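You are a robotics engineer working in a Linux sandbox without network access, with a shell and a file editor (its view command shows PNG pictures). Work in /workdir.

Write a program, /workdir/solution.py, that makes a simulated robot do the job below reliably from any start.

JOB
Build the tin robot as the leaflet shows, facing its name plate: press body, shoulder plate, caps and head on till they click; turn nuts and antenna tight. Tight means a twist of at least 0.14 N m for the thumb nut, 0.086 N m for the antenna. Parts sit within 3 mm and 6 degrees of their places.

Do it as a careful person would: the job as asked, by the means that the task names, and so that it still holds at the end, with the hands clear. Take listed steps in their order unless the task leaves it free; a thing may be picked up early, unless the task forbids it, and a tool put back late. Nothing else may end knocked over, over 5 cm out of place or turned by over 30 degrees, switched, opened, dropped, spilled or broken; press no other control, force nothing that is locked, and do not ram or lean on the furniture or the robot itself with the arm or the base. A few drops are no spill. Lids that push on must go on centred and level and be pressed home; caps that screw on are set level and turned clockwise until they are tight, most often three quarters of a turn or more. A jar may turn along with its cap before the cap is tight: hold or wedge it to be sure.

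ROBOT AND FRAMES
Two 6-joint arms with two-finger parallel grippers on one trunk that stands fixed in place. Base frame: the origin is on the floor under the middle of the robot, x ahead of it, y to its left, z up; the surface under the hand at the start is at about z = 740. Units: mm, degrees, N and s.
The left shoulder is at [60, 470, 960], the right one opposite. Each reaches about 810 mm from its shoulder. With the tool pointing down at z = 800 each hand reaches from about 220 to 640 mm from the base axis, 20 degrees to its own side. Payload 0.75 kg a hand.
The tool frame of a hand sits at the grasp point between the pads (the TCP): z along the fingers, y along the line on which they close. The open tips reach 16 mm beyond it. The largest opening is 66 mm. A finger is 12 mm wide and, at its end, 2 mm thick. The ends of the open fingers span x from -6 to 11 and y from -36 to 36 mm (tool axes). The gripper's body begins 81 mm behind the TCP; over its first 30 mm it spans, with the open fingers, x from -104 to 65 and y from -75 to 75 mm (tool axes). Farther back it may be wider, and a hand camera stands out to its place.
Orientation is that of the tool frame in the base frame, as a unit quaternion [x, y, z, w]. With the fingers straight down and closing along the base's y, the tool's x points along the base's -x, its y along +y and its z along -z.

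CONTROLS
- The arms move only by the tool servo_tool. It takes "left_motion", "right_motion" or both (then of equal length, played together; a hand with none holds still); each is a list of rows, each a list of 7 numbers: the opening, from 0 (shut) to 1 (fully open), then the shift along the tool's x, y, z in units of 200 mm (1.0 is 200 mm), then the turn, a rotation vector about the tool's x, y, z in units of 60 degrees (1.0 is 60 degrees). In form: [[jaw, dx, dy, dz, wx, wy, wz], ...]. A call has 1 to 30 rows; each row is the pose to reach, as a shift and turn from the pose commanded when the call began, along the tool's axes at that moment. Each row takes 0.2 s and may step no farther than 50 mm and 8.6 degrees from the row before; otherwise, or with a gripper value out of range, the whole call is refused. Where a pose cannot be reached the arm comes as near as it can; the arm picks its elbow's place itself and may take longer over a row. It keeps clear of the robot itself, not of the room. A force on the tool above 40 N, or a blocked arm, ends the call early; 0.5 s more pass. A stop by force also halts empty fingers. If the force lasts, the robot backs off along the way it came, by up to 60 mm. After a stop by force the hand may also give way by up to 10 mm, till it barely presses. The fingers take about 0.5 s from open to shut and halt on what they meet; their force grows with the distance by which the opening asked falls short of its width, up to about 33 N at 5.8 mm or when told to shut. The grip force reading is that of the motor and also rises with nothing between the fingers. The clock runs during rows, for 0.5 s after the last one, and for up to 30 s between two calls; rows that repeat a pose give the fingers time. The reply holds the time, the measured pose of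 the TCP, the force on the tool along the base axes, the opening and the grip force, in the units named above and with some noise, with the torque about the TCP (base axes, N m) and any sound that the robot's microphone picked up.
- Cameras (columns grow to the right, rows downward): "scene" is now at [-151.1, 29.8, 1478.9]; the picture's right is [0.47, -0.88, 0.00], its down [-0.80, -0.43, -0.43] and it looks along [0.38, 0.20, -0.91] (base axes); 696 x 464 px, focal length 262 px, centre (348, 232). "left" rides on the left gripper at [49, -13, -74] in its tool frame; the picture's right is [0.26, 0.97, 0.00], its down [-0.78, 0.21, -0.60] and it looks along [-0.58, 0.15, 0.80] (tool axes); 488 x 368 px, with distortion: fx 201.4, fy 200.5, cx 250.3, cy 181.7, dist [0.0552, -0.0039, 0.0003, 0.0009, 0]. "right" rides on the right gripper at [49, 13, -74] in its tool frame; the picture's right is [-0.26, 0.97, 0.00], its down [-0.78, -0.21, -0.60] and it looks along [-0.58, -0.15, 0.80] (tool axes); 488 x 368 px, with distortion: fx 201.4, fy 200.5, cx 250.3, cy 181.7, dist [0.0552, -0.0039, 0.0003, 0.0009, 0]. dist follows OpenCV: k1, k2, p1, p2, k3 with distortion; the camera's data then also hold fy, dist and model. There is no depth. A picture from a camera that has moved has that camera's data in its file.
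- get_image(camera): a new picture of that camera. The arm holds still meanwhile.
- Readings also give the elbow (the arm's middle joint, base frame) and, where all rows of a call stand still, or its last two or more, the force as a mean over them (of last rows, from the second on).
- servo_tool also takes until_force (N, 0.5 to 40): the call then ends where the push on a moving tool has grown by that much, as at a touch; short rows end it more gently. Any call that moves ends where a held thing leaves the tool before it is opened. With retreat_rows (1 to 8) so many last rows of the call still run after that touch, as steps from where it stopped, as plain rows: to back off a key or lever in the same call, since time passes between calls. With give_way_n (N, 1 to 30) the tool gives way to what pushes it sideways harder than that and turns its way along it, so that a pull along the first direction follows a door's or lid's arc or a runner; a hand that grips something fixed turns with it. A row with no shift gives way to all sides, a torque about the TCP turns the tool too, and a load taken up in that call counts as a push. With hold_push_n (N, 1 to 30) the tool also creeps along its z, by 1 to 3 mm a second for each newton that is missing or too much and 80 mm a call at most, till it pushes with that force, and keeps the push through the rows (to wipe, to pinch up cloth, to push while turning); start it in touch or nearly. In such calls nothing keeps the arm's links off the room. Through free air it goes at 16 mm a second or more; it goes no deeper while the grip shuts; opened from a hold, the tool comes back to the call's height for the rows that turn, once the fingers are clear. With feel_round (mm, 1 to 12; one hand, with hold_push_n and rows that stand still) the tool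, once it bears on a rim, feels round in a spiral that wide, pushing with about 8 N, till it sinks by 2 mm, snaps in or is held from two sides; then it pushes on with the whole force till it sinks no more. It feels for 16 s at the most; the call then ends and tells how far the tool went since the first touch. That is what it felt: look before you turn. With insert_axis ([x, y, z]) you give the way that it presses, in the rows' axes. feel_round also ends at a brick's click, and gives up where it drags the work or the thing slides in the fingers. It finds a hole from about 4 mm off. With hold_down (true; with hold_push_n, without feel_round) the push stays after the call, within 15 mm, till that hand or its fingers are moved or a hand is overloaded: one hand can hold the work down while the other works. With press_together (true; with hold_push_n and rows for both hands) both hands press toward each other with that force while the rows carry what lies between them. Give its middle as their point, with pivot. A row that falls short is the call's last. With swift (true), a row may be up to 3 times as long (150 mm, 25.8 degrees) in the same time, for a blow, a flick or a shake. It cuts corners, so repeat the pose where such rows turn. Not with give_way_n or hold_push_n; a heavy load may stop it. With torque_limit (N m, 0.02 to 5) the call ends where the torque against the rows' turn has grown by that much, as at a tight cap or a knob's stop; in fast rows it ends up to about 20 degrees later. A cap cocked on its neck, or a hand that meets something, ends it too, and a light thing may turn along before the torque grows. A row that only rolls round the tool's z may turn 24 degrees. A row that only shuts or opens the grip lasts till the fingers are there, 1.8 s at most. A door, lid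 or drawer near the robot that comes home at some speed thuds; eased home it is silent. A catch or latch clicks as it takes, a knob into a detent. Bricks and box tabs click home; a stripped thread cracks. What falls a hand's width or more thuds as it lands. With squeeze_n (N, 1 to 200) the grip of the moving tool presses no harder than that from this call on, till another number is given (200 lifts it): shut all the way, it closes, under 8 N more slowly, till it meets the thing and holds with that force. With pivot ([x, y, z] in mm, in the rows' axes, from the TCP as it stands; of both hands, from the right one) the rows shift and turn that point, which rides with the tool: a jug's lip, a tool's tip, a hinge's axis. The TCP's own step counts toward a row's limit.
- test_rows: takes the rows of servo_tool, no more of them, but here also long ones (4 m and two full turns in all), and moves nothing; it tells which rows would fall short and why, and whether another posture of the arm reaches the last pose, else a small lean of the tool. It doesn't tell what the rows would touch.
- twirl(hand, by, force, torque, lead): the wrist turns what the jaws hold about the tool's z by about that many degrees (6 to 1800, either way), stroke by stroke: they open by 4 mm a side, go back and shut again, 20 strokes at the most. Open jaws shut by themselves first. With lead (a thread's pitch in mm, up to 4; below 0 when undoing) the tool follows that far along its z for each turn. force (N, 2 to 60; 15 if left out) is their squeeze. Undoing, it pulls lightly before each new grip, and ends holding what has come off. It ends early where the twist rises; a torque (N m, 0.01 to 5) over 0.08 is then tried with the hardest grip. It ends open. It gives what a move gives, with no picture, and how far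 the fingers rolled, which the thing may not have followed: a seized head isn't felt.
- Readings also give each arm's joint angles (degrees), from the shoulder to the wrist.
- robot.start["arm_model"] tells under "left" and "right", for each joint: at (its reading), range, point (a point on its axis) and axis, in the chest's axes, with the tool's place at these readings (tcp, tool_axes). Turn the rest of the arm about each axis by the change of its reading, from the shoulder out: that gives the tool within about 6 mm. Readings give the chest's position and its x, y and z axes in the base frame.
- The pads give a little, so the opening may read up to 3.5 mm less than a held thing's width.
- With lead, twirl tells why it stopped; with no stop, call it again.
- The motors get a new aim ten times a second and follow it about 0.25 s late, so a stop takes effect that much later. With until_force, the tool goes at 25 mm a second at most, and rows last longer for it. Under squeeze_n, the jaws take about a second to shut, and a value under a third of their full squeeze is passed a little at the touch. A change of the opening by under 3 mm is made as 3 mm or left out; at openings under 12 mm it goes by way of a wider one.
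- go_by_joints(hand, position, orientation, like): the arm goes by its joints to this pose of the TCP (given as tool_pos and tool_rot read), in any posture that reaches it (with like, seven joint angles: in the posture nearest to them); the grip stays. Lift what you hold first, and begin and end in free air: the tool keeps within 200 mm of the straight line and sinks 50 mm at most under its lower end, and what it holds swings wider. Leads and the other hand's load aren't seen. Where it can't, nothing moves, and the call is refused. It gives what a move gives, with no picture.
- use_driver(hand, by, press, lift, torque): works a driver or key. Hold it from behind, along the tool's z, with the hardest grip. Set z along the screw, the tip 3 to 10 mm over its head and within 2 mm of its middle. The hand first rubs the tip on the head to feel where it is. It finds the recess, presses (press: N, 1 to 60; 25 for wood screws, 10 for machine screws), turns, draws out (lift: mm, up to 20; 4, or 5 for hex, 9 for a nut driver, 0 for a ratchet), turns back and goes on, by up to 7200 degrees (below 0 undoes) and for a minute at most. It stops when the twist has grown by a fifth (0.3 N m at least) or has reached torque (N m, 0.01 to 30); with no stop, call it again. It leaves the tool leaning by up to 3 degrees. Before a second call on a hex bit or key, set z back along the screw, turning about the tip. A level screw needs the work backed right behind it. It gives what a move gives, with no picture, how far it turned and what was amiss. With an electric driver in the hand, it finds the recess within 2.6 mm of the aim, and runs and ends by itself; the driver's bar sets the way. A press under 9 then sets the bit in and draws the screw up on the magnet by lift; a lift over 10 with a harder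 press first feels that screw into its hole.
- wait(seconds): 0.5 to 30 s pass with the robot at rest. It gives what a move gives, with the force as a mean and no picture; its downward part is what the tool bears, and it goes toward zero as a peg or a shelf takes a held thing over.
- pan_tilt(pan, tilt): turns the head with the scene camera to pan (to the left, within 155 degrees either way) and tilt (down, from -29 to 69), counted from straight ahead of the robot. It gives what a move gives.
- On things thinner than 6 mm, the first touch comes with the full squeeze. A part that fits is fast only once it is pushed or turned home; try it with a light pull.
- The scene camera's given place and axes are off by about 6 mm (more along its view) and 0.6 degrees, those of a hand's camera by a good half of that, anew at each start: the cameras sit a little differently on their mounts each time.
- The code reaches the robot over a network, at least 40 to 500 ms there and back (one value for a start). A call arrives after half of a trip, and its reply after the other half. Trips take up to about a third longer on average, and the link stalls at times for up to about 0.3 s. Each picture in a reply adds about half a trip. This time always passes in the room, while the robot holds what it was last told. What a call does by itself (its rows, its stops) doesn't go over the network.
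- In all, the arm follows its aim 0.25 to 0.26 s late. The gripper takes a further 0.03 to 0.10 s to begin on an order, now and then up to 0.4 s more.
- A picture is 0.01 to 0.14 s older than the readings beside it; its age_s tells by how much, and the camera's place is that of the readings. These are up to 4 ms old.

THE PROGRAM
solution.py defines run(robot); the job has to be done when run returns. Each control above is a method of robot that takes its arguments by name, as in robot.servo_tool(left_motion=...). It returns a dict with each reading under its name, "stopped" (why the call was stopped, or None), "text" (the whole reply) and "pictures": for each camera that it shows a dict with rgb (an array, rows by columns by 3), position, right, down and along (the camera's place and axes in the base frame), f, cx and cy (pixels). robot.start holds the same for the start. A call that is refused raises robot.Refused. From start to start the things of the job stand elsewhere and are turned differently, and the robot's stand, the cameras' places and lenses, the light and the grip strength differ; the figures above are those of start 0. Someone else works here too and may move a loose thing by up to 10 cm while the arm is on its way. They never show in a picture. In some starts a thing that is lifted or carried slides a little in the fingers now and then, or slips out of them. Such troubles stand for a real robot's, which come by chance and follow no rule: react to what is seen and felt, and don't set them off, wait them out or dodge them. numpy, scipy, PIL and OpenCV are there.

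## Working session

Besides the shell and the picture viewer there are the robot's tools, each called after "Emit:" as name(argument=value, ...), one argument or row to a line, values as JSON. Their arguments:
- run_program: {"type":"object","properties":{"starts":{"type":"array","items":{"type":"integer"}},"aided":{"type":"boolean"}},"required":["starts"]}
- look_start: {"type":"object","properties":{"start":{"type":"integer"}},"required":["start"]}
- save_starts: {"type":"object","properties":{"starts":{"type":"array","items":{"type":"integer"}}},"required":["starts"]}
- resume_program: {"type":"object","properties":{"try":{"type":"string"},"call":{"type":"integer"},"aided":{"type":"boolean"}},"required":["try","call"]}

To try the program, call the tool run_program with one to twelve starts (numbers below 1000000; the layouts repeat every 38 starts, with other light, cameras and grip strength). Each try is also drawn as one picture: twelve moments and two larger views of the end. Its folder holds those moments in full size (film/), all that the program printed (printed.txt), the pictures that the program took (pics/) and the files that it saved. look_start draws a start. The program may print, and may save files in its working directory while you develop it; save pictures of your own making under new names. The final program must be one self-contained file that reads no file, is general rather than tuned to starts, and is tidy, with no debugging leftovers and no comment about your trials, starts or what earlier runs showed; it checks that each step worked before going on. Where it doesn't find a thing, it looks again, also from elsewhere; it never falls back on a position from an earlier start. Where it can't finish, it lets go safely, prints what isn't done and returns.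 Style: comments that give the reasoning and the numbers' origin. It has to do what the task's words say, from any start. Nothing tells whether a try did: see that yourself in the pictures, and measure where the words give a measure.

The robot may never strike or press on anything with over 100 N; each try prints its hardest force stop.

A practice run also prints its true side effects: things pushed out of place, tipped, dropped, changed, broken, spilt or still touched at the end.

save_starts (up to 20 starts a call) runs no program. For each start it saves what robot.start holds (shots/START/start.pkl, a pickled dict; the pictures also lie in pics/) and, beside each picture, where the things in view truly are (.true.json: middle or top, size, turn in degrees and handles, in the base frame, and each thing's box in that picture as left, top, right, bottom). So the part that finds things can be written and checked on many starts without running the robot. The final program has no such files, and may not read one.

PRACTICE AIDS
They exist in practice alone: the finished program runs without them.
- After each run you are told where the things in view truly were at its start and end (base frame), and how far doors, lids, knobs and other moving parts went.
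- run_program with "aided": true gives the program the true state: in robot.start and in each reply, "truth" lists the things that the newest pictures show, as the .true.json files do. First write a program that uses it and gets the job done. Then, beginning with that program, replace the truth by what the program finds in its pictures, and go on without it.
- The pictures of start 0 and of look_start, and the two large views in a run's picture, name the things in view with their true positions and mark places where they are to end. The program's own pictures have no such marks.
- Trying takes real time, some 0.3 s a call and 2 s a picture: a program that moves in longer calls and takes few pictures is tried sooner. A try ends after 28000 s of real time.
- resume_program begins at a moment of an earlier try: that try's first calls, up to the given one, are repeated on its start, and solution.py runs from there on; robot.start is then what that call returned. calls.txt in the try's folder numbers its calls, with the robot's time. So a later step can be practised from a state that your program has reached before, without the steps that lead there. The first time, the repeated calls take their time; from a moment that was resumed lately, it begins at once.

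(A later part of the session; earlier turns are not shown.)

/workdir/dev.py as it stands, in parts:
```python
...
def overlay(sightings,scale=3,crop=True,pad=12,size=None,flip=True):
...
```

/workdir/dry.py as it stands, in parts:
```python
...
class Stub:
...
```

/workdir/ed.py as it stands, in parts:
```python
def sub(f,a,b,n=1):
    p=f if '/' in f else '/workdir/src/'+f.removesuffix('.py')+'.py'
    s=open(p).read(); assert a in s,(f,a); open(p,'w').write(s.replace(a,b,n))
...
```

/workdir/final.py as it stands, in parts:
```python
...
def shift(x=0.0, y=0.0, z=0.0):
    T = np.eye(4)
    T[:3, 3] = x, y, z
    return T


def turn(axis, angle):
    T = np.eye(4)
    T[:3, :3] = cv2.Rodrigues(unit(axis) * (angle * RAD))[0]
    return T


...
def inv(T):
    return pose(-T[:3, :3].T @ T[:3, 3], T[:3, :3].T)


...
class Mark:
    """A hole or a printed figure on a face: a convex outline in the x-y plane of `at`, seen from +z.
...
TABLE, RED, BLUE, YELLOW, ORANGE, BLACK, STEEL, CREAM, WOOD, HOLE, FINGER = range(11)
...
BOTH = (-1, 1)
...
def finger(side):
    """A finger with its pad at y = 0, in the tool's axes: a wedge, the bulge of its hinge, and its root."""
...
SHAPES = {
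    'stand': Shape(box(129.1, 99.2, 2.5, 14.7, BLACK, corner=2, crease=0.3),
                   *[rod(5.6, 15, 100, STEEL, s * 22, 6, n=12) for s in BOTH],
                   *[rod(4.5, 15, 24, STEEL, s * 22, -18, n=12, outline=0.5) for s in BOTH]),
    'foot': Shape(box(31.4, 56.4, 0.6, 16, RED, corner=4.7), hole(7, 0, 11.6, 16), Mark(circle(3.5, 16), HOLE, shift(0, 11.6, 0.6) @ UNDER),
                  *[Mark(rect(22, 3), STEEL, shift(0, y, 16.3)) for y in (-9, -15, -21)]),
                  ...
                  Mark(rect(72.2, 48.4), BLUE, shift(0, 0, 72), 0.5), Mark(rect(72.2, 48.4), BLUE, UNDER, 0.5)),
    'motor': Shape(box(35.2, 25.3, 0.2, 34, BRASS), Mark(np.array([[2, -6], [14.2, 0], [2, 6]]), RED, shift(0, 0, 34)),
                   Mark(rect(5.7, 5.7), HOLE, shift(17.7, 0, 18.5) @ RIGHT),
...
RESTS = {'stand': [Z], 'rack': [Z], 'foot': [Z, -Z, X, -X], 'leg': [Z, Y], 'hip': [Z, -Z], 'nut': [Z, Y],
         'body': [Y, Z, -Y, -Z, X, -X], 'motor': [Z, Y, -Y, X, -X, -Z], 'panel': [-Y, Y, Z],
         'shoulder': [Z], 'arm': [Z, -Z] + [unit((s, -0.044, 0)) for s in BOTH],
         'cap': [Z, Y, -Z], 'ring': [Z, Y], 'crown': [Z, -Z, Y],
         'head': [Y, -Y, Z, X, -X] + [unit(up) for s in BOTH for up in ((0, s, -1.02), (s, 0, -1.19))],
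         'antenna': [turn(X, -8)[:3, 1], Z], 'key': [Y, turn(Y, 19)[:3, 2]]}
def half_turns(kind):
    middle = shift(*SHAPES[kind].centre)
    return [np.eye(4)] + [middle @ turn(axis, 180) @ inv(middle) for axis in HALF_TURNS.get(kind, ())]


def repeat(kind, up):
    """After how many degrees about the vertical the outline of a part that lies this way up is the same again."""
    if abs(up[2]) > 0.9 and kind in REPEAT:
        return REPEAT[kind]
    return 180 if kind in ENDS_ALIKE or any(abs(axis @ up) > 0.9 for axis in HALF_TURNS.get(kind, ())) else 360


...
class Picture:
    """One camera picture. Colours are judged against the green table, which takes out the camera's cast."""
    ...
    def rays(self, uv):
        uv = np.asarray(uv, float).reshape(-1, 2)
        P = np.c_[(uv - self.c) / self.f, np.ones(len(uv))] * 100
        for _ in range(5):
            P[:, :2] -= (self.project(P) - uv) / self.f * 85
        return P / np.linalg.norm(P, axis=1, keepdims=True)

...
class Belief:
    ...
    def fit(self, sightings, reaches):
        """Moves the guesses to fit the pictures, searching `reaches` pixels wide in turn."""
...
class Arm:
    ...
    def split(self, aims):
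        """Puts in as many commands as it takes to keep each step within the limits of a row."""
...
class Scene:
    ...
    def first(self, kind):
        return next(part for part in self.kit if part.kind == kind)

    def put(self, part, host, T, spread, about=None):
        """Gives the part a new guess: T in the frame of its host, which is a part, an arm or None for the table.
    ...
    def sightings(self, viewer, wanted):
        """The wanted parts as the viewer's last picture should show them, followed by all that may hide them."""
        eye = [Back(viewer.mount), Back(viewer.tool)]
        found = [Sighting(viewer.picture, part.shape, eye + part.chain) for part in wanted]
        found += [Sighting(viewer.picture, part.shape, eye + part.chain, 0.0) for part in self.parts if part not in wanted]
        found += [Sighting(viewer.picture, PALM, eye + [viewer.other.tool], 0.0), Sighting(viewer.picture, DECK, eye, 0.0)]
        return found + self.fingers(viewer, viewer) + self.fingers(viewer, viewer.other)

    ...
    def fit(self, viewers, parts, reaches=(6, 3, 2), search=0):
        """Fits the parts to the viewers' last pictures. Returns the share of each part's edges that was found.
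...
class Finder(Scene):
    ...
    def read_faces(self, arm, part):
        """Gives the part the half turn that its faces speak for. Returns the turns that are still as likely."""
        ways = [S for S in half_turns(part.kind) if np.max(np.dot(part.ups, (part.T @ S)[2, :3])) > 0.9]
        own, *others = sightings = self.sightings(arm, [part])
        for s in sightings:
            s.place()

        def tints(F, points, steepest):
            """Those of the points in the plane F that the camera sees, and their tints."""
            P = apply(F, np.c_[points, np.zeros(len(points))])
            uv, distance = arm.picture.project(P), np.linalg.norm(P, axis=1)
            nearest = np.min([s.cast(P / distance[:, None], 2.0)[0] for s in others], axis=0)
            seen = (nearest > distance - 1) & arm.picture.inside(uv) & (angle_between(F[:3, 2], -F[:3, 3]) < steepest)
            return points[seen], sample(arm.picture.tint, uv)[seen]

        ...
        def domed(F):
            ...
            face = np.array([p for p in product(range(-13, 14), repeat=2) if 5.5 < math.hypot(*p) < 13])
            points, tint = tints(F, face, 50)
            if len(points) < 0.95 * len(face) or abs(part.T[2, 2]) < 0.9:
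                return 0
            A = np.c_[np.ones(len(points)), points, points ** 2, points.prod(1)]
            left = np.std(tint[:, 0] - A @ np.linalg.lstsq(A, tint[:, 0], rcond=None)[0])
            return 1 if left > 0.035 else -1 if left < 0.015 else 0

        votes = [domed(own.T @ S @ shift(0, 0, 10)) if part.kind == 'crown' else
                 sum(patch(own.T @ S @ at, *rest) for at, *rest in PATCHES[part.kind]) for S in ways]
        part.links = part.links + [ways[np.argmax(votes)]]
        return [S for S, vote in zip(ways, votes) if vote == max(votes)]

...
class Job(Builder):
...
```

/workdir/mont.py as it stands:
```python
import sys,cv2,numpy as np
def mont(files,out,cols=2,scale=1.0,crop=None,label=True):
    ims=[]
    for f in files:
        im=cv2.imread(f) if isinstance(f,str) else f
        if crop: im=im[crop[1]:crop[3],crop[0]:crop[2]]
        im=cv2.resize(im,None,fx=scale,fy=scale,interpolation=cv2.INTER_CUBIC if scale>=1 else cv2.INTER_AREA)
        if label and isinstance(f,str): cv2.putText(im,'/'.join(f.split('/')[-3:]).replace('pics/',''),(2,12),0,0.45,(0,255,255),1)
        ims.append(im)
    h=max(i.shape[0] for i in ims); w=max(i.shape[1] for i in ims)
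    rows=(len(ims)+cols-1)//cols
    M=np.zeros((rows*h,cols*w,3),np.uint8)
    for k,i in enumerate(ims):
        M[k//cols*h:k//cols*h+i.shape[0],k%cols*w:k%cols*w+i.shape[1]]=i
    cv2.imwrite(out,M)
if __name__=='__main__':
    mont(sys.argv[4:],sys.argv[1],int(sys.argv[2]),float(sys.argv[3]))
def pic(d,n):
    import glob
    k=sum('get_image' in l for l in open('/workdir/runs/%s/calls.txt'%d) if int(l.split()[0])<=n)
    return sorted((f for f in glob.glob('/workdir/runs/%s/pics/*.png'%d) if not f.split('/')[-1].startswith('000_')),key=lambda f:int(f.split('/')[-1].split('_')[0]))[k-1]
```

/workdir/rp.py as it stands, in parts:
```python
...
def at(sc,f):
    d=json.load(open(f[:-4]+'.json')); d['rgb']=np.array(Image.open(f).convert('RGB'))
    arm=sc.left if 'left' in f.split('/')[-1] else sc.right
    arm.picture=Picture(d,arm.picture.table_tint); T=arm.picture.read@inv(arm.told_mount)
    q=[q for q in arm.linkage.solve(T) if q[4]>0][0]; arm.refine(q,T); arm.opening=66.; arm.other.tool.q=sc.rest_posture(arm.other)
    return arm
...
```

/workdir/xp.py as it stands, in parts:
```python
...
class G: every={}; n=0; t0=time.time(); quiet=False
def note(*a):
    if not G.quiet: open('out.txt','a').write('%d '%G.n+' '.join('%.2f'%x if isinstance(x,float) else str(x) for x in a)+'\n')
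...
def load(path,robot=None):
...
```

```bash
cd /workdir && sed -n 334,367p src/g_find.py; sed -n 452,487p src/g_find.py; sed -n 522,541p src/h_handle.py; sed -n 310,340p src/i_build.py; sed -n 392,416p src/i_build.py; cat rp.py; cat make.py; sed -n 1,60p src/b_parts.py
```

```text
    def viewpoint(self, arm, point, yaws, pitches):
        facing = heading(point - arm.linkage.shoulder)
        for yaw, pitch, distance in product(yaws, pitches, (225, 255, 290)):
            T = self.aimed(arm, point, downward(point, facing + yaw, pitch), distance, (0, -0.4))
            q, line_of_sight = arm.posture(T), np.linspace(point, (T @ arm.mount.value)[:3, 3], 12)[3:]
            if (q is not None and DECK.gaps(line_of_sight, np.full(9, 10.0)).min() > 0
                    and self.gaps(arm, arm.balls(q, Arm.FULL), self.obstacles(), ()).min() > 15):
                return q
        return None

    def inspect(self, point, aside=False):
        """Looks at a point from above, then from round about, till it is clear what lies there."""
        arms = sorted((arm for arm in self.arms if not arm.held),
                      key=lambda arm: np.linalg.norm(point - arm.linkage.shoulder) + 120 * self.parked(arm))
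        hunches, aslant, views = [], (30, 20, 10, 0, 40), 0
        angles = [((0, 25, -25), (0, 12, 25, 40, -15, -30)), ((60, 40), aslant), ((-60, -40), aslant),
                  ((0, 15, -15), aslant), ((130, 100), aslant), ((-130, -100), aslant)]
        for arm, (yaws, pitches) in product(arms, angles[aside:]):
            q = self.viewpoint(arm, point, yaws, pitches) if views < 6 else None
            if q is not None:
                self.park(arm.other)
                self.travel(arm, q, Arm.FULL)
                arm.shoot()
                note_view(self, arm, point)
                point, views = self.scan(arm, point, hunches), views + 1
                if point is None:
                    return
        self.puzzles = [*self.puzzles, point]
        for _, part, T in sorted(hunches, key=lambda hunch: -hunch[0])[:1]:
            if not part.guess:
                note('  hunch', part.kind, T[:3, 3])
                self.lay(part, T, 6, 4)
                part.ups = RESTS[part.kind]

    def take_stock(self, needed):
        """Checks that the loose parts are still where they were, and looks for the missing ones."""
        if self.table is not None:
            view = self.overview()
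            for part in self.parts:
                if part.host is None and self.gone(view, part):
                    note('gone', part.kind, part.centre)
                    self.forget(part)
        if not any(part in needed or part not in self.sought for part in self.missing()):
            return
        for arm in self.arms:
            self.park(arm)
        self.left.call('pan_tilt', pan=0, tilt=50)
        view, first = self.overview(), self.scene_error is Finder.scene_error
        if first:
            self.map_table(view)
        self.fixtures.append(self.UNKNOWN)
        try:
            self.search(view, needed)
            if any(part in needed for part in self.missing()):
                self.search(view, needed)
        finally:
            self.fixtures.pop()
        if first:
            self.calibrate(view)
        self.sought = self.missing()
        for part in self.sought:
            self.lose(part)

    def seek(self, arm, part):
        """The part is not where it was thought to be; it may still be in the picture."""
        point, root = part.centre, part.root
        self.forget(root)
        self.scan(arm, point, [])
        if not root.guess:
            raise Trouble('the %s is not where it was' % root.kind)
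    def fetch(self, part, finals, keep_out=(), may_clear=True):
        """Moves the part till the left hand holds it by a final grasp, or till it has left the shapes `keep_out`."""
        for _ in range(8):
            stubborn = part.misses > 2 and part.host is None
            move = None if stubborn else self.next_move(part, finals, keep_out)
            if move is None:
                if may_clear and not stubborn and self.make_room(part, finals, keep_out):
                    continue
                if part.host is None:
                    self.dislodge(part)
                raise Trouble('no hand can get at the %s' % part.kind)
            arm, grasp, place = move
            note('move', part.kind, arm.side, grasp.grip.centre, grasp.spin, grasp.tilt, grasp.slew, part.centre, place is not None and place[:3, 3])
            if self.pick(arm, part, grasp):
                if place is None:
                    return
                self.set_down(arm, place)
                if keep_out:
                    return
        raise Trouble('the %s could not be brought to hand' % part.kind)
        note('  slid', distance, *self.whereabouts(step), self.push(step))

    def present(self, part):
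        """The hand that holds a flat part sees it edge on, so the other camera is shown its face."""
        arm, spot = self.left, self.built('stand').T[:3, 3] + 215 * Z
        facing = heading(spot - self.right.linkage.shoulder)
        postures = [arm.posture(downward(spot, facing + yaw)) for yaw in (-75, -105, 75, 105)]
        self.travel(arm, min((q for q in postures if q is not None), key=lambda q: abs(q[5])))
        if self.watch(self.right, part.centre, [part]):
            self.belief.loosen(part.guess, [1, 0, 2, 0, 3, 0])
            self.gauge([self.right], part, enough=0.8)

    def approach(self, step):
        """Brings the held part before its first gate, and the right camera beside it."""
        arm, part = self.left, step.part
        if part.kind in RACKED and not arm.grasp.grip.flat:
            self.present(part)
        H = inv(part.T) @ arm.T
        spin = self.best_spin(step, H, arm.grasp.grip, 0.5)
        if spin is None:
            raise Trouble('the %s can not go on as it is held' % part.kind)
        step.spin, gate = spin, step.gates[0]
        self.travel(arm, self.stroke(step, H, arm.grasp.grip, step.spin, 0.5)[1])
        self.gauge([arm], part, self.neighbours(step))
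        arm.land(self.tool_at(step, gate + 16), self.tool_at(step, gate + self.HOVER), 2)
        postures = [arm.posture(self.tool_at(step, d), None, 0.5) for d in (gate / 2, step.stop, gate + 25)]
        point = apply(self.goal(step, 0.7 * gate), part.shape.centre * [1, 1, 0])
        watched = self.watch(self.right, point, [part, self.built(step.host)], [q for q in postures if q is not None])
        return [arm] + [self.right] * watched

    def feed(self, step, viewers):
    def put_on(self, step):
        """Brings the part onto its pins, and checks with both cameras that it has not just slid in the fingers."""
        arm, part = self.left, step.part
        for _ in range(3):
            viewers = self.approach(step)
            self.line_up(step, viewers, step.gates[0] + self.HOVER)
            # A click can't be undone, so the faces get a last look from the side.
            if part.kind in PATCHES and not np.allclose(self.read_faces(viewers[-1], part)[0], np.eye(4)):
                raise Trouble('the %s is held the wrong way round' % part.kind)
            self.feed(step, viewers)
            self.belief.loosen(part.guess, [0.5, 0, 1.5, 0, 3, 0])
            self.gauge(viewers, part, self.neighbours(step))
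            distance, error = self.whereabouts(step)
            note('  in place', distance, error)
            if step.finish == 'press' and arm.clicked:
                return viewers
            # Of a key that is in, only half of its round wing shows, which tells its angle poorly.
            if (distance < step.enough + arm.grasp.grip.short and np.linalg.norm(error[:3]) < 3
                    and np.linalg.norm(error[3:]) < (20 if part.kind == 'key' else 6)):
                return viewers
            if not self.draw_out(step):
                break
        raise Trouble('the %s stops %.0f mm short of its place' % (part.kind, distance))

    def pull(self, step):
from dry import *
import glob
from PIL import Image
def survey(s): return glob.glob('/workdir/runs/06[123]_start%d'%(4180+s))[0]
def frames(run):
    return sorted((f for f in glob.glob(run+'/pics/*.png') if 'scene' not in f and '/000_' not in f),key=lambda f:int(f.split('/')[-1].split('_')[0]))
def at(sc,f):
    d=json.load(open(f[:-4]+'.json')); d['rgb']=np.array(Image.open(f).convert('RGB'))
    arm=sc.left if 'left' in f.split('/')[-1] else sc.right
    arm.picture=Picture(d,arm.picture.table_tint); T=arm.picture.read@inv(arm.told_mount)
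    q=[q for q in arm.linkage.solve(T) if q[4]>0][0]; arm.refine(q,T); arm.opening=66.; arm.other.tool.q=sc.rest_posture(arm.other)
    return arm
def top(sc,label='',hands=(),k=.62):
    im=np.full((int(900*k),int(1400*k),3),235,np.uint8); px=lambda P:np.int32(np.c_[(800-P[:,1])*k,(900-P[:,0])*k])
    g=np.stack(np.meshgrid(np.arange(0,900,10),np.arange(-600,800,10)),-1).reshape(-1,2)
    for p in px(g[sc.beyond_table(g)<0]): cv2.circle(im,tuple(map(int,p)),4,(200,225,200),-1)
    col={RED:(0,0,220),BLUE:(220,80,0),YELLOW:(0,190,220),BRASS:(0,150,180),ORANGE:(0,120,255),BLACK:(40,40,40),STEEL:(150,150,150),CREAM:(190,230,240),WOOD:(90,140,190),FINGER:(0,0,0)}
    for T,sh in sc.fixtures[1:]+[(p.T,p.shape) for p in sc.parts]:
        for so in sh.solids: cv2.fillConvexPoly(im,cv2.convexHull(px(apply(T,so.vertices))),col[so.colour])
    for p in sc.parts:
        if p.kind in('body','head','stand'): cv2.arrowedLine(im,*map(tuple,px(apply(p.T,[p.shape.centre,p.shape.centre+(60*Z if p.kind!='stand' else -70*Y)])).tolist()),(255,0,255),1)
    for a in sc.arms: cv2.circle(im,tuple(px(a.linkage.shoulder[None])[0].tolist()),10,(0,0,0),2)
    for b in hands:
        for p,r in zip(px(b),b[:,3]): cv2.circle(im,tuple(map(int,p)),int(r*k),(0,0,0),1)
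    cv2.putText(im,str(label),(5,20),0,.7,(0,0,0),2); return im
import glob,re,ast,sys
text=''.join(open(f).read() for f in sorted(glob.glob('/workdir/src/*.py')))
text=''.join(l for l in text.splitlines(True) if not re.match(r'\s*note(_\w+)?\(',l))
ast.parse(text); assert 'note' not in re.sub(r'#.*','',text), [l for l in text.splitlines() if 'note' in l]
open(sys.argv[1] if len(sys.argv)>1 else '/workdir/final.py','w').write(text); print(len(text.splitlines()),'lines')


# ---------------------------------------------------------------------------
# The parts, as measured in close pictures. Each frame has its origin in the
# middle of the part's bottom, z up, the robot's front toward -y and its key
# side toward +x. Outlines are up to 0.8 mm under size, as the edges are bevelled.
# ---------------------------------------------------------------------------

TABLE, RED, BLUE, YELLOW, ORANGE, BLACK, STEEL, CREAM, WOOD, HOLE, FINGER = range(11)
BRASS = YELLOW      # The cameras can not tell the two apart.
TABLE_Z = 740.0
PIXEL_CENTRE = 0.5
EDGE_NOISE = 1.0
SWELL, SLIDE = 0.4, 0.15
FOUND = 0.4
FRONT, REAR, RIGHT, LEFT, UNDER = turn(X, 90), turn(X, -90), turn(Y, 90), turn(Y, -90), turn(X, 180)
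BOTH = (-1, 1)


def hole(diameter, x, y, z, weight=1.0):
    return Mark(circle(diameter / 2, 16), HOLE, shift(x, y, z), weight)


def wall(w, d, z0, z1, x, y):
    return box(w, d, z0, z1, BLUE, x, y, crease=0, outline=0)


def claw():
    a = np.array([-50, -20, 20, 60, 90, 120, 160, 200, 230]) * RAD
    outline = np.c_[np.cos(a), np.sin(a)] * 13.8 + [0, -65.4]
    return Solid([(5, outline), (11, outline)], RED, crease=0, outline=0.3)


def dome(radius, z0, z1):
    a = np.array([0, 20, 40, 60, 80]) * RAD
    return [(0, radius)] + list(zip(z0 + (z1 - z0) * np.sin(a), radius * np.cos(a)))


def finger(side):
    """A finger with its pad at y = 0, in the tool's axes: a wedge, the bulge of its hinge, and its root."""
    mirror = np.diag([1.0, side, 1, 1])

    def section(x0, x1, y0, y1):
        return np.array([[x1, y1], [x0, y1], [x0, y0], [x1, y0]])

    root = section(-23, 24, 7.3, 25.8)
    return Shape(Solid([(-55, section(-26, 23, 6.8, 31)), (16.2, section(-1.3, 8.6, 0, 1.8))], FINGER, mirror, crease=0),
                 rod(19, 12, 25.8, FINGER, at=mirror @ shift(18, 0, -49.5) @ REAR, n=20, crease=0),
                 Solid([(-85, root), (-55, root)], FINGER, mirror, crease=0, outline=0))


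FINGERS = {side: finger(side) for side in BOTH}
PALM = Shape(box(74, 150, -115, -81, FINGER), box(70, 50, -140, -81, FINGER, x=-69), box(70, 70, -220, -115, FINGER),
             box(30, 50, -100, -68, FINGER, x=50))
# The robot's own deck in the base frame, as far as test_rows reports it.
DECK = Shape(box(600, 1200, 0, 837, BLACK, x=-121))
# The leaflet leans back by 30 degrees from its foot line, which lies along y; its prop is behind it.
LEAFLET = Shape(Solid([(0, rect(230, 440) + [110, 0]), (270, rect(8, 440) + [154, 0])], CREAM))
SHAPES = {
    'stand': Shape(box(129.1, 99.2, 2.5, 14.7, BLACK, corner=2, crease=0.3),
```

```bash
cd /workdir && sed -n 1,75p src/c_vision.py; sed -n 15,47p src/f_scene.py; sed -n 60,135p src/f_scene.py; cat dev.py | head -80; cat devsol.py; sed -n 1,60p dry.py
```

```text
# ---------------------------------------------------------------------------
# Pictures and colours.
# ---------------------------------------------------------------------------

def ramp(x, zero, one):
    return np.clip((x - zero) / (one - zero), 0, 1)


class Picture:
    """One camera picture. Colours are judged against the green table, which takes out the camera's cast."""

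    def __init__(self, data, table_tint=None):
        self.rgb = np.asarray(data['rgb'], np.float32)
        self.height, self.width = self.rgb.shape[:2]
        self.f = np.array([data['f'], data.get('fy', data['f'])])
        self.c = np.array([data['cx'], data['cy']]) - PIXEL_CENTRE
        self.dist = np.array(data.get('dist', np.zeros(5)), float)
        axes = np.c_[data['right'], data['down'], data['along']]
        self.read = pose(data['position'], Rotation.from_matrix(axes).as_matrix())
        logs = np.log(cv2.GaussianBlur(self.rgb, (0, 0), 0.6) + 12)
        tint = np.dstack([logs[..., 0] - logs[..., 1], logs[..., 2] - logs[..., 1], logs.mean(2)])
        some = tint[::4, ::4].reshape(-1, 3)
        green = some[(some[:, 0] + some[:, 1] < -0.2) & (np.abs(some[:, 0] - some[:, 1]) < 0.3) & (some[:, 2] > 4)]
        self.table_tint = np.median(green, axis=0) if len(green) > (0 if table_tint is None else 300) else table_tint
        self.tint = tint if self.table_tint is None else tint - self.table_tint
        self.maps = {}

    def project(self, P):
        xy = P[..., :2] / np.maximum(P[..., 2:], 1)
        r2 = np.minimum((xy * xy).sum(-1, keepdims=True), 4)
        k1, k2, p1, p2, k3 = self.dist
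        skew = 2 * xy * (xy @ [p2, p1])[..., None] + r2 * [p2, p1]
        return (xy * (1 + r2 * (k1 + r2 * (k2 + r2 * k3))) + skew) * self.f + self.c

    def rays(self, uv):
        uv = np.asarray(uv, float).reshape(-1, 2)
        P = np.c_[(uv - self.c) / self.f, np.ones(len(uv))] * 100
        for _ in range(5):
            P[:, :2] -= (self.project(P) - uv) / self.f * 85
        return P / np.linalg.norm(P, axis=1, keepdims=True)

    def inside(self, uv, border=3):
        return ((uv >= border) & (uv < [self.width - 1 - border, self.height - 1 - border])).all(-1)

    def likeness(self, colour):
        """How much each pixel looks like the colour, from 0 to 1."""
        if colour not in self.maps:
            self.maps[colour] = colour_likeness(colour, *np.moveaxis(self.tint, 2, 0)).astype(np.float32)
        return self.maps[colour]

    def look_up(self, colours, uv):
        """The likeness at rows of points, each row with its own colour."""
        out = np.zeros(uv.shape[:-1], np.float32)
        for colour in np.unique(colours):
            rows = colours == colour
            out[rows] = sample(self.likeness(colour), uv[rows])
        return out


def sample(image, uv):
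    flat = uv.reshape(len(uv), -1, 2).astype(np.float32)
    out = cv2.remap(image, flat, None, cv2.INTER_LINEAR, borderMode=cv2.BORDER_REPLICATE)
    return out.reshape(uv.shape[:-1] + image.shape[2:])


# The usual tints of the colours from TABLE to HOLE, in the measures of colour_likeness; the last is that of no part.
TINTS = np.array([(0, 0, 0), (1.1, 0.15, -0.35), (-0.24, 0.58, -0.3), (0.35, -0.7, -0.2), (0.74, -0.4, -0.1),
                  (0.18, 0.15, -0.75), (0.18, 0.14, 0), (0.27, 0, 0.25), (0.35, -0.08, 0), (0.2, 0.1, -1.2), (0, 0, 0)])


def colour_likeness(colour, red, blue, light):
    """red and blue are the logarithms of R/G and B/G, light that of the brightness; the table has 0, 0, 0."""
    if colour == RED:

class Part:
    """A thing on the table, in a hand or in its place; its chain leads from the base frame to it."""

    def __init__(self, kind):
        self.kind, self.shape = kind, SHAPES[kind]
        self.guess, self.links = None, []       # It has no guess while it is missing.
        self.host = None                        # The part or arm that it rides on.
        self.built = kind == 'stand'
        self.ups = RESTS[kind][:1]              # Which of its directions may be upward.
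        self.doubted = False                    # Whether its place rests on one picture alone.
        self.whence = np.zeros(3)               # Where it was before it was lost.
        self.misses = 0                         # How often in a row a hand has gone for it in vain.

    @property
    def chain(self):
        host = self.host
        return ([] if host is None else [host.tool] if isinstance(host, Arm) else host.chain) + self.links

    @property
    def root(self):
        return self.host.root if isinstance(self.host, Part) else self

    @property
    def T(self):
        return follow(self.chain)[0]

    @property
    def centre(self):
        return apply(self.T, self.shape.centre)


class Scene:

    @property
    def parts(self):
        """The parts whose places are known."""
        return [part for part in self.kit if part.root.guess]

    def first(self, kind):
        return next(part for part in self.kit if part.kind == kind)

    def put(self, part, host, T, spread, about=None):
        """Gives the part a new guess: T in the frame of its host, which is a part, an arm or None for the table.

        The spread counts along the host's axes, and its turns are about the part's middle or the point `about`."""
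        self.forget(part)
        middle = shift(*(apply(T, part.shape.centre) if about is None else about))
        part.guess = self.belief.add(Guess(middle), spread)
        part.host, part.links = host, [part.guess, inv(middle) @ T]
        if host in self.arms:
            host.held = part

    def lay(self, part, T, slack=3.0, spin=4.0):
        self.put(part, None, T, [slack, slack, 0.15, 0.1, 0.1, spin])
        part.ups = [T[2, :3]]

    def forget(self, part):
        self.belief.drop(part.guess)
        if part.host in self.arms:
            part.host.held = None
        part.guess, part.links, part.host = None, [], None

    def lose(self, part):
        """A part that fell or was struck may lie any way up."""
        part.whence = part.centre if part.guess else part.whence
        self.forget(part)
        part.ups = RESTS[part.kind]

    # Looking.

    def fingers(self, viewer, arm, weight=0.0):
        chain = [Back(viewer.mount)] + ([] if arm is viewer else [Back(viewer.tool), arm.tool])
        return [Sighting(viewer.picture, FINGERS[s], chain + [shift(0, s * arm.opening / 2, 0)], weight) for s in BOTH]

    def place_camera(self, arm):
        """The fingers show where the hand's camera truly sits. Their long edges are easily taken for
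        one another, so the fit is begun from all over the mount's scatter, and the best one is kept."""
        start, fingers, fits = self.belief.save(), self.fingers(arm, arm, 1.0), []
        for offset in product((-4, 0, 4), (-4, 0, 4), (-9, -3, 3, 9)):
            for reaches in ((14, 8, 4), (8, 4, 2)):
                self.belief.restore(start)
                arm.mount.move([*offset, 0, 0, 0])
                self.belief.fit(fingers, reaches)
                offset = arm.mount.away_from(arm.told_mount)[:3]
            fits.append((sum(finger.support for finger in fingers), self.belief.save()))
        self.belief.restore(max(fits, key=lambda fit: fit[0])[1])
        note('camera', arm.side, arm.mount.away_from(arm.told_mount), np.sort([fit[0] / 2 for fit in fits])[::-4])

    def sightings(self, viewer, wanted):
        """The wanted parts as the viewer's last picture should show them, followed by all that may hide them."""
        eye = [Back(viewer.mount), Back(viewer.tool)]
        found = [Sighting(viewer.picture, part.shape, eye + part.chain) for part in wanted]
        found += [Sighting(viewer.picture, part.shape, eye + part.chain, 0.0) for part in self.parts if part not in wanted]
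        found += [Sighting(viewer.picture, PALM, eye + [viewer.other.tool], 0.0), Sighting(viewer.picture, DECK, eye, 0.0)]
        return found + self.fingers(viewer, viewer) + self.fingers(viewer, viewer.other)

    def snap(self, viewer, parts, reach):
        """Shifts the guesses so that the parts cover the right colours, up to `reach` pixels away.

        The clearest thing goes first. The search is widened to three times the doubt: till the two arms have
        seen a thing in common, what the one has found may be 50 pixels off in the other's picture."""
        cov, picture, roots = self.belief.cov, viewer.picture, list(dict.fromkeys(part.root for part in parts))
        while roots:
            options = []
            for root in roots:
                sightings = self.sightings(viewer, [part for part in parts if part.root is root])
                chain = sightings[0].chain + [shift(*sightings[0].shape.centre)]
                T = follow(chain)[0]
import glob as _g, pickle, sys, os, time, json
for _f in sorted(_g.glob('/workdir/src/*.py')): exec(compile(open(_f).read(),_f,'exec'))
from mont import mont
np.set_printoptions(linewidth=200,suppress=True,precision=2)
def overlay(sightings,scale=3,crop=True,pad=12,size=None,flip=True):
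    pic=sightings[0].picture
    im=cv2.resize(np.clip(pic.rgb[:,:,::-1],0,255).astype(np.uint8),None,fx=scale,fy=scale,interpolation=cv2.INTER_CUBIC)
    act=lay_out(sightings,2.0); pts=[]
    for s in act:
        s.find_edges(3); s.pull(.9)
        for uv,sh in zip(s.uv,s.shares):
            p=(uv+.5)*scale-.5; pts.append(p)
            cv2.circle(im,(int(p[0]*16),int(p[1]*16)),12,(0,255,0) if sh>.4 else (255,0,255),-1,cv2.LINE_AA,4)
    if crop and pts:
        pts=np.array(pts); lo=pts.min(0); hi=pts.max(0); c=(lo+hi)/2; h=int(max(hi-lo)/2+pad*scale)
        im=cv2.getRectSubPix(im,(2*h,2*h),(round(c[0])-.5,round(c[1])-.5))
    if size: im=cv2.resize(im,(size,int(size*im.shape[0]/im.shape[1])),interpolation=cv2.INTER_AREA if im.shape[1]>size else cv2.INTER_CUBIC)
    return cv2.rotate(im,cv2.ROTATE_180) if flip else im
NAME={'robot stand':'stand','robot foot':'foot','robot leg':'leg','hip plate':'hip','spring motor':'motor','chest panel':'panel','winding key':'key','robot arm':'arm','neck ring':'ring','crown disc':'crown','thumb nut':'nut','robot body':'body','shoulder plate':'shoulder','robot head':'head','shoulder cap':'cap','antenna':'antenna'}
def truth_pose(t):
    n=NAME[t['name']]; T=shift(*t['centre'])@turn(Z,t['yaw'])@turn(X,t['tilt'])@shift(*-SHAPES[n].centre)
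    if n not in('panel','key') and t['foot_top_z'][0]<742:
        T[2,3]+=740-(apply(T,SHAPES[n].vertices)[:,2].min() if t['tilt']>45 else T[2,3])
    return n,T
import sys; sys.path.insert(0,'/workdir')
from xp import *
def run(robot):
    if robot.start['time_s']>1:
        exec(open('/workdir/resume.py').read(),dict(globals(),robot=Rec(robot))); return
    sc=Job(Rec(robot)); n=int(os.getcwd().split('start')[-1])
    if 4180<=n<4300:
        sc.attempt(lambda: sc.take_stock(sc.kit)); save(sc,'stock'); json.dump(list(G.every.values()),open('/workdir/lay/%d.json'%(n%38),'w'))
        os.system('cp ck_%d.pkl /workdir/lay/%d.pkl; rm -f ck_*.pkl'%(G.n,n%38)); robot.pan_tilt(pan=150,tilt=-25); return
    if 1000<=n<2000:
        exec(open('/workdir/e4.py').read(),globals())
        K=['leg','cap','motor','foot','crown','arm','head','nut','antenna','hip','body','ring','shoulder']; k=(n*7)%13
        droptest(sc,(K[k:]+K[:k])*2,n)
    else:
        if 2000<=n<3000:
            old=Builder.press
            Builder.press=lambda s,step,T: None if s.left.held else old(s,step,T)
        if 5000<=n<6000:
            old=Builder.press
            Builder.press=lambda s,step,T: None if step.pushes<3 and step in (s.steps[7],s.steps[14],s.steps[17]) else old(s,step,T)
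        old2=Job.carry_out; once=[]
        def hook(s,step):
            if 3000<=n<3500 and step.kind=='nut' and not once:
                once.append(1); p=s.choose(step); s.lay(p,p.T@shift(0,0,14)@UNDER); note('HOOK nut flipped in the model')
            if 3500<=n<3800 and step.kind=='shoulder' and not once:
                once.append(1); k=s.steps[9]; s.hover(k); s.take_hold(k); a=s.left; a.grip(0)
                a.glide(shift(*(s.goal(k)[:3,0]*75))@a.T,step=6); a.grip(30); a.glide(raised(a.T,60)); note('HOOK key dropped')
            if 3800<=n<4000 and step.kind=='shoulder' and not once:
                once.append(1); k=s.steps[9]; s.hover(k); s.take_hold(k); a=s.left; a.grip(0)
                a.glide(shift(*(s.goal(k)[:3,0]*8))@a.T,step=2); s.let_go(a,a.grasp.gape,s.BACK); note('HOOK key pulled')
            return old2(s,step)
        Job.carry_out=hook
        sc.run()
    note_stage(sc,'end'); report(sc)
from xp import *
G.quiet=True
class Stub:
    class Refused(Exception): pass
    def __init__(s,start): s.start=start
def layout(s):
    things=[]
    for c in ('scene','left','right'): things+=json.load(open('/workdir/shots/%d/pics/000_%s.true.json'%(s,c)))['things']
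    if os.path.exists('/workdir/lay/%d.json'%s): things+=json.load(open('/workdir/lay/%d.json'%s))
    out=[]
    for t in things:
        if t['name'] in NAME:
            n,T=truth_pose(t)
            if not any(n==m and np.linalg.norm(T[:3,3]-U[:3,3])<8 for m,U in out): out.append((n,T))
    return out
def world(s):
    sc=Job(Stub(pickle.load(open('/workdir/shots/%d/start.pkl'%s,'rb'))))
    L=layout(s); d=dict(L)
    if 'key' in d and 'panel' in d:
        v=d['key'][:3,3]-d['panel'][:3,3]; R=shift(*d['panel'][:2,3],740)@turn(Z,heading(v))@shift(39.5); L.append(('rack',R))
    for n,T in L:
        if n not in RACKED:
            sc.lay(next(p for p in sc.kit if p.kind==n and not p.guess),T)
    p=Picture(sc.robot.start['pictures']['scene']); v=View(p,p.read)
    try: sc.map_table(v)
    except Exception as e: print('map',e)
    front=-sc.table[np.argmin(sc.table[:,0]),2]/sc.table[:,0].min()
    sc.table=hull([(front,-620),(front,790),(front+700,790),(front+700,-620)])
    return sc
def build_to(sc,k):
    st=sc.built('stand'); site=sc.choose_site()[0]
    if np.linalg.norm(site-st.T[:2,3])>=25: sc.lay(st,shift(*(site-st.T[:2,3]))@st.T)
    for step in sc.steps[:k]:
        step.part=next(p for p in sc.kit if p.kind==step.kind and not p.built); sc.seat(step,[.1]*6); step.done=True
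if __name__=='__main__':
  for s in map(int,sys.argv[1:]):
    sc=world(s); o=[]
    if not sc.first('rack').guess or not sc.first('stand').guess: print(s,'no rack/stand'); continue
    build_to(sc,9)
    for k in (9,10):
        step=sc.steps[k]; p=step.part=sc.first(step.kind); f=sc.final_grasps(step)
        H=list(sc.holds(sc.left,p,p.T,sc.obstacles([p,p.host]),f)); A=list(sc.holds(sc.left,p,p.T,sc.obstacles([p,p.host]),grasps(p.kind)))
        d=p.centre-sc.left.linkage.shoulder
        o.append('%s r%d a%d fin%d hold%d %s all%d'%(p.kind,np.hypot(*d[:2]),wrap(heading(p.T[:3,0])-heading(d)),len(f),len(H),sorted({(g.tilt*(1 if g.spin==0 else -1),g.skew) for c,g in H},key=lambda t:abs(t[0])+abs(t[1]))[:2],len(A)))
        sc.seat(step,[.1]*6)
    print(s,'st',int(heading(sc.built('stand').T[:3,0])),' | '.join(o),flush=True)
```

```bash
cd /workdir && cat ed.py; cat stocksol.py; cat raketest.py | head -50; sed -n 25,88p src/h_handle.py; ls runs | grep -E "^0(89|92|93|8[0-8]|9[01])" | wc -l; diff -r src src_bak19 && echo same
```

```text
def sub(f,a,b,n=1):
    p=f if '/' in f else '/workdir/src/'+f.removesuffix('.py')+'.py'
    s=open(p).read(); assert a in s,(f,a); open(p,'w').write(s.replace(a,b,n))
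def cut(f,a,b,new):
    "replace from the start of a up to the start of b (or the end of file)"
    p=f if '/' in f else '/workdir/src/'+f.removesuffix('.py')+'.py'
    s=open(p).read(); i=s.index(a); j=s.index(b,i+1) if b else len(s); open(p,'w').write(s[:i]+new+s[j:])
import sys; sys.path.insert(0,'/workdir')
from xp import *
def run(robot):
    n=int(os.getcwd().split('start')[-1]); G.quiet=True
    sc=Job(robot)
    sc.attempt(lambda: sc.take_stock(sc.kit))
    d=dict(parts=[(p.kind,p.T.tolist()) for p in sc.parts if p.host is None],table=sc.table.tolist(),leaflet=sc.fixtures[1][0].tolist(),
           tools=[a.tool.value.tolist() for a in sc.arms],missing=[p.kind for p in sc.missing()])
    json.dump(d,open('/workdir/lay2/%d.json'%(n%38),'w'))
    if d['missing']: print(d['missing'])
    robot.pan_tilt(pan=150,tilt=-25)
import sys; sys.path.insert(0,'/workdir')
from xp import *
def run(robot):
    sc=Job(Rec(robot)); n=int(os.getcwd().split('start')[-1])%38
    sc.attempt(lambda: sc.take_stock(sc.kit))
    def far(p): return round(min(np.linalg.norm((p.centre-a.linkage.shoulder)[:2]) for a in sc.arms))
    for p in sorted(sc.loose(),key=far)[::-1][:3]:
        if far(p)<650: continue
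        try:
            was=far(p),p.T[2,:3].round(1); r=sc.rake_from(p)
            if not r: note('RESULT no rake',p.kind,was); continue
            sc.rake(p,*r); sc.take_stock([p])
            note('RESULT',p.kind,was,'->',p.guess and (far(p),p.T[2,:3].round(1),bool(sc.next_move(p,sc.upright_grasps(p)))))
        except Trouble as e: note('RESULT trouble',p.kind,e); sc.recover(True)
    # A rod slips out of the narrow fingertips when the stand is slid, so it is taken 16 mm deeper, and aslant.
    'stand': [Grip((s * 22, 6, 41), X, 5.6, room=14, pad=PAD - 16 * Z) for s in BOTH],
    'foot': [Grip((0, 0, 9), Y, 56.4), Grip((0, 0, 9), X, 31.4, False)],
    'leg': [Grip((0, 0, 36), X, 24), Grip((0, 0, 41), X, 24, False, pad=PAD + 1.5 * Z)],
    'hip': [Grip((0, 0, 9.8), Y, 45.1, room=12), Grip((0, 0, 2.5), Y, 56, False)],
    'nut': [Grip((0, 0, 8.5), X, 19.4, pad=ON_AXIS), Grip((0, 0, 5.5), X, 19.4, False)],
    # The body lies on its only side that is narrow enough for the fingers, so it is turned by a side wall.
    'body': [Grip((0, 0, 62), Y, 56)] + [Grip((x, y, z), X, 4, False, 18) for y, z, x in product((-12, 12), (66, 6), (-38, 38))],
    'motor': [Grip((0, 0, 30), X, 35.2), Grip((0, 0, 30), Y, 25.3), Grip((0, 0, 17), X, 35.2, False),
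              Grip((0, 0, 17), Y, 25.3, False)],
    # Held at the outer end of its wing, the key leaves room for a hand that leans over the body.
    # Once the tin robot's arm hangs over it, the lowest grip is the easiest to get at.
    'key': [Grip((2, 0, 4), Y, 3.8), Grip((6, 0, 9), Y, 3.8), Grip((0, 0, 10), X, 25.4, room=14, flat=True, short=12),
            Grip((8, 0, -2), Y, 3.8, False)],
    'panel': [Grip((0, 0, 30), Y, 3.8), Grip((0, 0, 29), X, 55.8, flat=True)],
    'shoulder': [Grip((0, 0, 29), Y, 11.8), Grip((0, 0, 29), X, 11.8)],
    'arm': [Grip((0, 0, 8.5), X, 20.8), Grip((0, -30, 8), X, 14.3, False)],
    'cap': [Grip((0, 0, 6.5), X, 21)],
    'ring': [Grip((0, 0, 6), X, 29.8)],
    # The pads have to cover the head's round ears, or they slide off them.
    # Lying, it can also be taken by its top and bottom, above its rod.
    'head': [Grip((0, 0, 28), Y, 41.6), Grip((0, 0, 20.3), X, 53.8, False, pad=PAD - 5 * Z)]
    + [Grip((*spot, 18.5), Z, 37, False) for spot in ((0, 11), (0, -11), (12, 0), (-12, 0))],
    'crown': [Grip((0, 0, 6), X, 31.4), Grip((0, 0, 3.5), X, 31.4, False)],
    'antenna': [Grip((0, 0, 8.5), X, 17.4, pad=ON_AXIS)],
}


class Grasp:
    """A grip with a direction for the hand; H is the tool's pose in the part's frame.

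    The hand is spun about the part's z, skewed off the faces, and tilted about the line that it shuts on.
    A slewed grasp is also turned off the faces about the direction `up`; it only serves to fetch a far part nearer."""

    def __init__(self, grip, spin, tilt, skew=0, slew=0, up=Z, room=None):
        self.grip, self.spin, self.tilt, self.skew, self.slew = grip, spin, tilt, skew, slew
        pole = X if grip.axis is Z else Z
        self.across = turn(pole, spin)[:3, :3] @ grip.axis
        axes = turn(up, slew)[:3, :3] @ np.c_[np.cross(self.across, -pole), self.across, -pole]
        self.H = pose(grip.centre, axes) @ turn(X, skew) @ turn(Y, tilt) @ shift(*-grip.pad)
        self.gape = min(grip.width / math.cos(slew * RAD) + (room or grip.room) + 0.3 * abs(slew), Arm.FULL)


@cache
def grasps(kind):
    spins = range(0, 360, ROUND if REPEAT.get(kind) == ROUND or kind == 'stand' else 180)
    # What stands in the rack can't be turned, but has some play in its slot; a skew gives 20 mm more reach.
    skews = (0, -6, 6) if kind in RACKED else (0,)
    tilts = [*range(-170, 181, 10), -55, -45, 45, 55]
    options = (Grasp(grip, spin, tilt, skew) for grip in GRIPS[kind] for spin in spins for tilt in tilts for skew in skews
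               if not grip.flat or abs(tilt) >= 40 and not skew)

    def fits(grasp):
        balls = moved(grasp.H, hand_balls(grasp.gape))
        return SHAPES[kind].gaps(balls[:, :3], balls[:, 3]).min() >= 0

    return list(filter(fits, options))


class Handler(Finder):
    BACK = 45.0     # The hand looks from this far before a grasp, and leaves by as much.
    FAR, UTMOST = 640, 770      # From the shoulder, along the table: beyond the one a hand has to lean; the other ends its reach.
    setbacks = 0    # How often the present step has failed.

65
same
```

```bash
cd /workdir && python - <<'E'
from ed import *
sub('b_parts',"FINGERS = {side: finger(side) for side in BOTH}\n","FINGERS = {side: finger(side) for side in BOTH}\nARROW = np.array([[2, -6], [14.2, 0], [2, 6]])      # On the motor's top; it points to the side that takes the key.\n")
sub('b_parts',"Mark(np.array([[2, -6], [14.2, 0], [2, 6]]), RED, shift(0, 0, 34))","Mark(ARROW, RED, shift(0, 0, 34))")
sub('b_parts','''def repeat(kind, up):''','''def look_alikes(kind):
    """The turns that leave a part's outline as it is. The motor's block is about as high as it is long."""
    if kind != 'motor':
        return half_turns(kind)
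    middle = shift(*SHAPES[kind].centre)
    return [middle @ turn(Y, pitch) @ turn(Z, yaw) @ inv(middle) for pitch in (0, 180, 90, -90) for yaw in (0, 180)]


def repeat(kind, up):''')
sub('g_find','''        """Gives the part the half turn that its faces speak for. Returns the turns that are still as likely."""
        ways = [S for S in half_turns(part.kind) if''','''        """Gives the part the turn that its faces speak for. Returns the turns that are still as likely."""
        ways = [S for S in look_alikes(part.kind) if''')
sub('g_find','''        votes = [domed(own.T @ S @ shift(0, 0, 10)) if part.kind == 'crown' else
''','''        def arrow(F):
            # The arrow's core against its mirror image on the same face, in log R/G.
            core = np.array([p for p in product(range(4, 12), range(-4, 5)) if abs(p[1]) < (11.5 - p[0]) / 2])
            (_, here), (_, there) = tints(F, core, 70), tints(F, core * [-1, 1], 70)
            if min(len(here), len(there)) < 0.8 * len(core):
                return 0
            contrast = np.median(here[:, 0]) - np.median(there[:, 0])
            note_arrow(contrast)
            return 1 if contrast > 0.3 else -1 if contrast < 0.12 else 0

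        votes = [domed(own.T @ S @ shift(0, 0, 10)) if part.kind == 'crown' else
                 arrow(own.T @ S @ shift(0, 0, 34)) if part.kind == 'motor' else
''')
E
grep -n "def note" xp.py dev.py; sed -n 1,50p xp.py
cat > findmot.py <<'E'
import glob,cv2,numpy as np,json,sys,pickle
out=[]
runs=sorted(r for r in glob.glob('runs/0[89]*_start*') if len(glob.glob(r+'/pics/*.png'))>100)
for r in runs[int(sys.argv[1])::2]:
    fs=sorted(glob.glob(r+'/pics/*_left.png'),key=lambda f:int(f.split('/')[-1].split('_')[0]))
    for f in fs[int(.3*len(fs)):int(.75*len(fs))]:
        z=json.load(open(f[:-4]+'.json'))['position'][2]
        if not 800<z<905: continue
        im=cv2.imread(f)[50:170,190:320].astype(np.float32)+12
        b,g,rr=np.log(im).transpose(2,0,1)
        y=(g-b>.45)&(rr-g>-.1)&(rr-g<.5); red=(rr-g>.55)
        n,lab,st,c=cv2.connectedComponentsWithStats(cv2.morphologyEx((y|red).astype(np.uint8),cv2.MORPH_CLOSE,np.ones((5,5))))
        if n<2: continue
        k=1+np.argmax(st[1:,4])
        if 1300<st[k,4]<4000 and y[lab==k].mean()>.55 and st[k,2]<90 and st[k,3]<90 and st[k,0]>0 and st[k,1]>0 and st[k,0]+st[k,2]<130 and st[k,1]+st[k,3]<120: out.append((f,c[k]+[190,50]))
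pickle.dump(out,open('mot%s.pkl'%sys.argv[1],'wb')); print(len(runs),len(out))
E
time (python findmot.py 0 & python findmot.py 1; wait)
```

```text
xp.py:6:def note(*a):
xp.py:8:def note_joints(arm):
xp.py:14:def note_fit(sc,viewers,views,parts,found,seen,jump):
xp.py:18:def note_drafts(view,blob,best):
xp.py:20:def note_error(e):
xp.py:23:def note_view(sc,arm,point):
xp.py:25:def note_stage(sc,tag):
# helpers for experiments
import dev
from dev import *
import pickle as _p
class G: every={}; n=0; t0=time.time(); quiet=False
def note(*a):
    if not G.quiet: open('out.txt','a').write('%d '%G.n+' '.join('%.2f'%x if isinstance(x,float) else str(x) for x in a)+'\n')
def note_joints(arm):
    if G.quiet: return
    import re
    T,ax,pt=arm.linkage.frames(arm.q); M=np.array(eval(re.search(arm.side+r'_ft_torque: (\[.*?\])',arm.text).group(1)))
    tau=np.cross(ax,T[:3,3]-pt)@arm.force/1000+ax@M
    open('joints.txt','a').write(' '.join('%.3f'%x for x in np.r_[G.n,arm.side=='left',arm.sure,arm.q,arm.aim,arm.lean,tau])+'\n')
def note_fit(sc,viewers,views,parts,found,seen,jump):
    if G.quiet: return
    note('    fit',''.join(v.side[0] for v in viewers),' '.join('%s %.2f/%d'%(p.kind,found[p],seen[p]) for p in parts),'jump %.1f'%jump)
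    for v,S in zip(viewers,views): cv2.imwrite('ov_%04d%s.jpg'%(G.n,v.side[0]),overlay(S,2,False))
def note_drafts(view,blob,best):
    note('    blob',len(blob),view.ground(blob.mean(0),12)[0][:2].round(),' | '.join('%s %s %d g%d q%.2f l%d'%(d.part.kind,'xyz'[np.abs(d.rest[2,:3]).argmax()]+'+-'[int(d.rest[2,:3].sum()<0)],heading((d.P@inv(d.rest))[:3,0]),d.gain,d.quality,d.lead) for d in sorted(best,key=lambda d:-d.lead)[:3]))
def note_error(e):
    if not isinstance(e,Trouble):
        import traceback; note('EXCEPTION',traceback.format_exc())
def note_view(sc,arm,point):
    if not G.quiet: sc.truth=sc.robot.truth; save(sc,'view',point)
def note_stage(sc,tag):
    if G.quiet: return
    sc.truth=sc.robot.truth; save(sc,tag)
    k=tag.split()[-1]
    if sc.truth and tag.startswith('done'):
        for cam in ('left',): 
            note('   truth',[(np.round(to_step(inv(truth_pose(st)[1])@truth_pose(t)[1]),1).tolist()) for st in sc.truth if st['name']=='robot stand' for t in sc.truth if NAME.get(t['name'])==k and t['foot_top_z'][0]>750])
def report(sc):
    seen={}
    def grab(cam):
        sc.robot.get_image(camera=cam)
        for t in sc.robot.truth or []: seen[t['name'],tuple(np.round(t['centre']))]=t
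    grab('scene'); st=sc.built('stand')
    for arm,yaw,z in ((sc.left,0,200),(sc.right,0,200)):
        p=st.T[:3,3]+z*Z; f=heading(p-arm.linkage.shoulder)
        for pitch,d in product((45,30,60),(200,240,280)):
            q=arm.posture(sc.aimed(arm,p,downward(p,f+yaw,pitch),d,(0,-.5)))
            if q is not None and sc.gaps(arm,arm.balls(q),sc.obstacles()).min()>15:
                sc.travel(arm,q,66); grab(arm.side); sc.park(arm); break
    json.dump(list(seen.values()),open('final.json','w'))
for _k in ('note_error','note_stage','note','note_joints','note_fit','note_drafts','note_view'): setattr(dev,_k,globals()[_k])
class Rec:
    "wraps the robot: counts calls and logs"
    def __init__(s,robot,n0=0): s.r=robot; s.start=robot.start; s.Refused=robot.Refused; G.n=n0; s.truth=robot.start.get('truth'); s.log=open('log.txt','a'); s.last=robot.start
    def __getattr__(s,k):
        f=getattr(s.r,k)
58 37
58 32
real	0m6.661s
user	0m7.640s
sys	0m0.704s
```

```bash
cd /workdir && sed -i 's/if not 800<z<905: continue/if not 790<z<935: continue/; s/\[50:170,190:320\]/[40:190,170:340]/; s/c\[k\]+\[190,50\]/c[k]+[170,40]/; s/1300<st\[k,4\]<4000/900<st[k,4]<4500/; s/st\[k,0\]+st\[k,2\]<130 and st\[k,1\]+st\[k,3\]<120/st[k,0]+st[k,2]<170 and st[k,1]+st[k,3]<150/; s/int(.3\*len(fs)):int(.75\*len(fs))/int(.25*len(fs)):int(.8*len(fs))/; s/g-b>.45/g-b>.3/' findmot.py && (python findmot.py 0 & python findmot.py 1; wait)
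cat >> xp.py <<'E'
def note_arrow(c): G.arrows=getattr(G,'arrows',[])+[c]; note('    arrow',c)
dev.note_arrow=note_arrow
E
cat > arrtest.py <<'E'
from rp import *
L=pickle.load(open('mot%s.pkl'%sys.argv[1],'rb')); out=[]
base=pickle.load(open('/workdir/shots/0/start.pkl','rb'))
for f,c in L:
    sc=Job(Stub(base)); sc.left.picture=Picture(base['pictures']['left'])
    try: arm=at(sc,f)
    except Exception as e: print(f,'at',e); continue
    m=sc.first('motor'); C=arm.picture.read; ray=C[:3,:3]@arm.picture.rays(c)[0]; P=C[:3,3]+ray*(740+25-C[2,3])/ray[2]
    res=[]
    for yaw in range(0,180,30):
        sc.put(m,None,shift(P[0],P[1],740)@turn(Z,yaw),[10,10,6,3,3,15])
        s=sc.fit([arm],[m],(14,8,4,2))[m]; res.append((s,m.T))
    s,T=max(res,key=lambda r:r[0])
    if s<.55: continue
    sc.put(m,None,T,[1]*6); m.ups=RESTS['motor']; G.arrows=[]
    ties=sc.read_faces(arm,m); a=sorted(G.arrows)[::-1]
    print(f[5:],'%.2f'%s,len(ties),'up%.0f'%m.T[2,2],np.round(a,2),flush=True)
    im=overlay(sc.sightings(arm,[m]),3,True,8,150,False); cv2.putText(im,'%.2f %d'%(a[0] if a else -9,len(ties)),(2,12),0,.45,(255,255,255),1); out.append((a[0] if a else -9,im))
pickle.dump(out,open('arr%s.pkl'%sys.argv[1],'wb'))
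E
time (OMP_NUM_THREADS=1 timeout 200 python arrtest.py 0 > a0.txt 2>&1 & OMP_NUM_THREADS=1 timeout 200 python arrtest.py 1 > a1.txt 2>&1; wait); cat a0.txt a1.txt | sort | cut -c1-130 | head -190
```

```text
58 244
58 259
080_start208/pics/542_left.png 0.76 1 up1 [ 0.71 -0.71]
080_start210/pics/517_left.png 0.66 1 up1 [ 0.91 -0.91]
080_start211/pics/484_left.png 0.74 1 up1 [ 0.96 -0.96]
080_start212/pics/541_left.png 0.64 1 up1 [ 0.87 -0.88]
080_start213/pics/479_left.png 0.78 1 up1 [ 0.92 -0.92]
080_start213/pics/490_left.png 0.81 1 up1 [ 0.89 -0.89]
081_start215/pics/552_left.png 0.63 1 up1 [ 0.86 -0.86]
081_start216/pics/569_left.png 0.77 1 up1 [ 0.95 -0.95]
081_start217/pics/467_left.png 0.79 1 up1 [ 0.87 -0.87]
081_start219/pics/482_left.png 0.77 1 up1 [ 0.9 -0.9]
081_start219/pics/500_left.png 0.79 1 up1 [ 0.85 -0.85]
real	3m20.027s
user	6m35.090s
sys	0m0.597s
```

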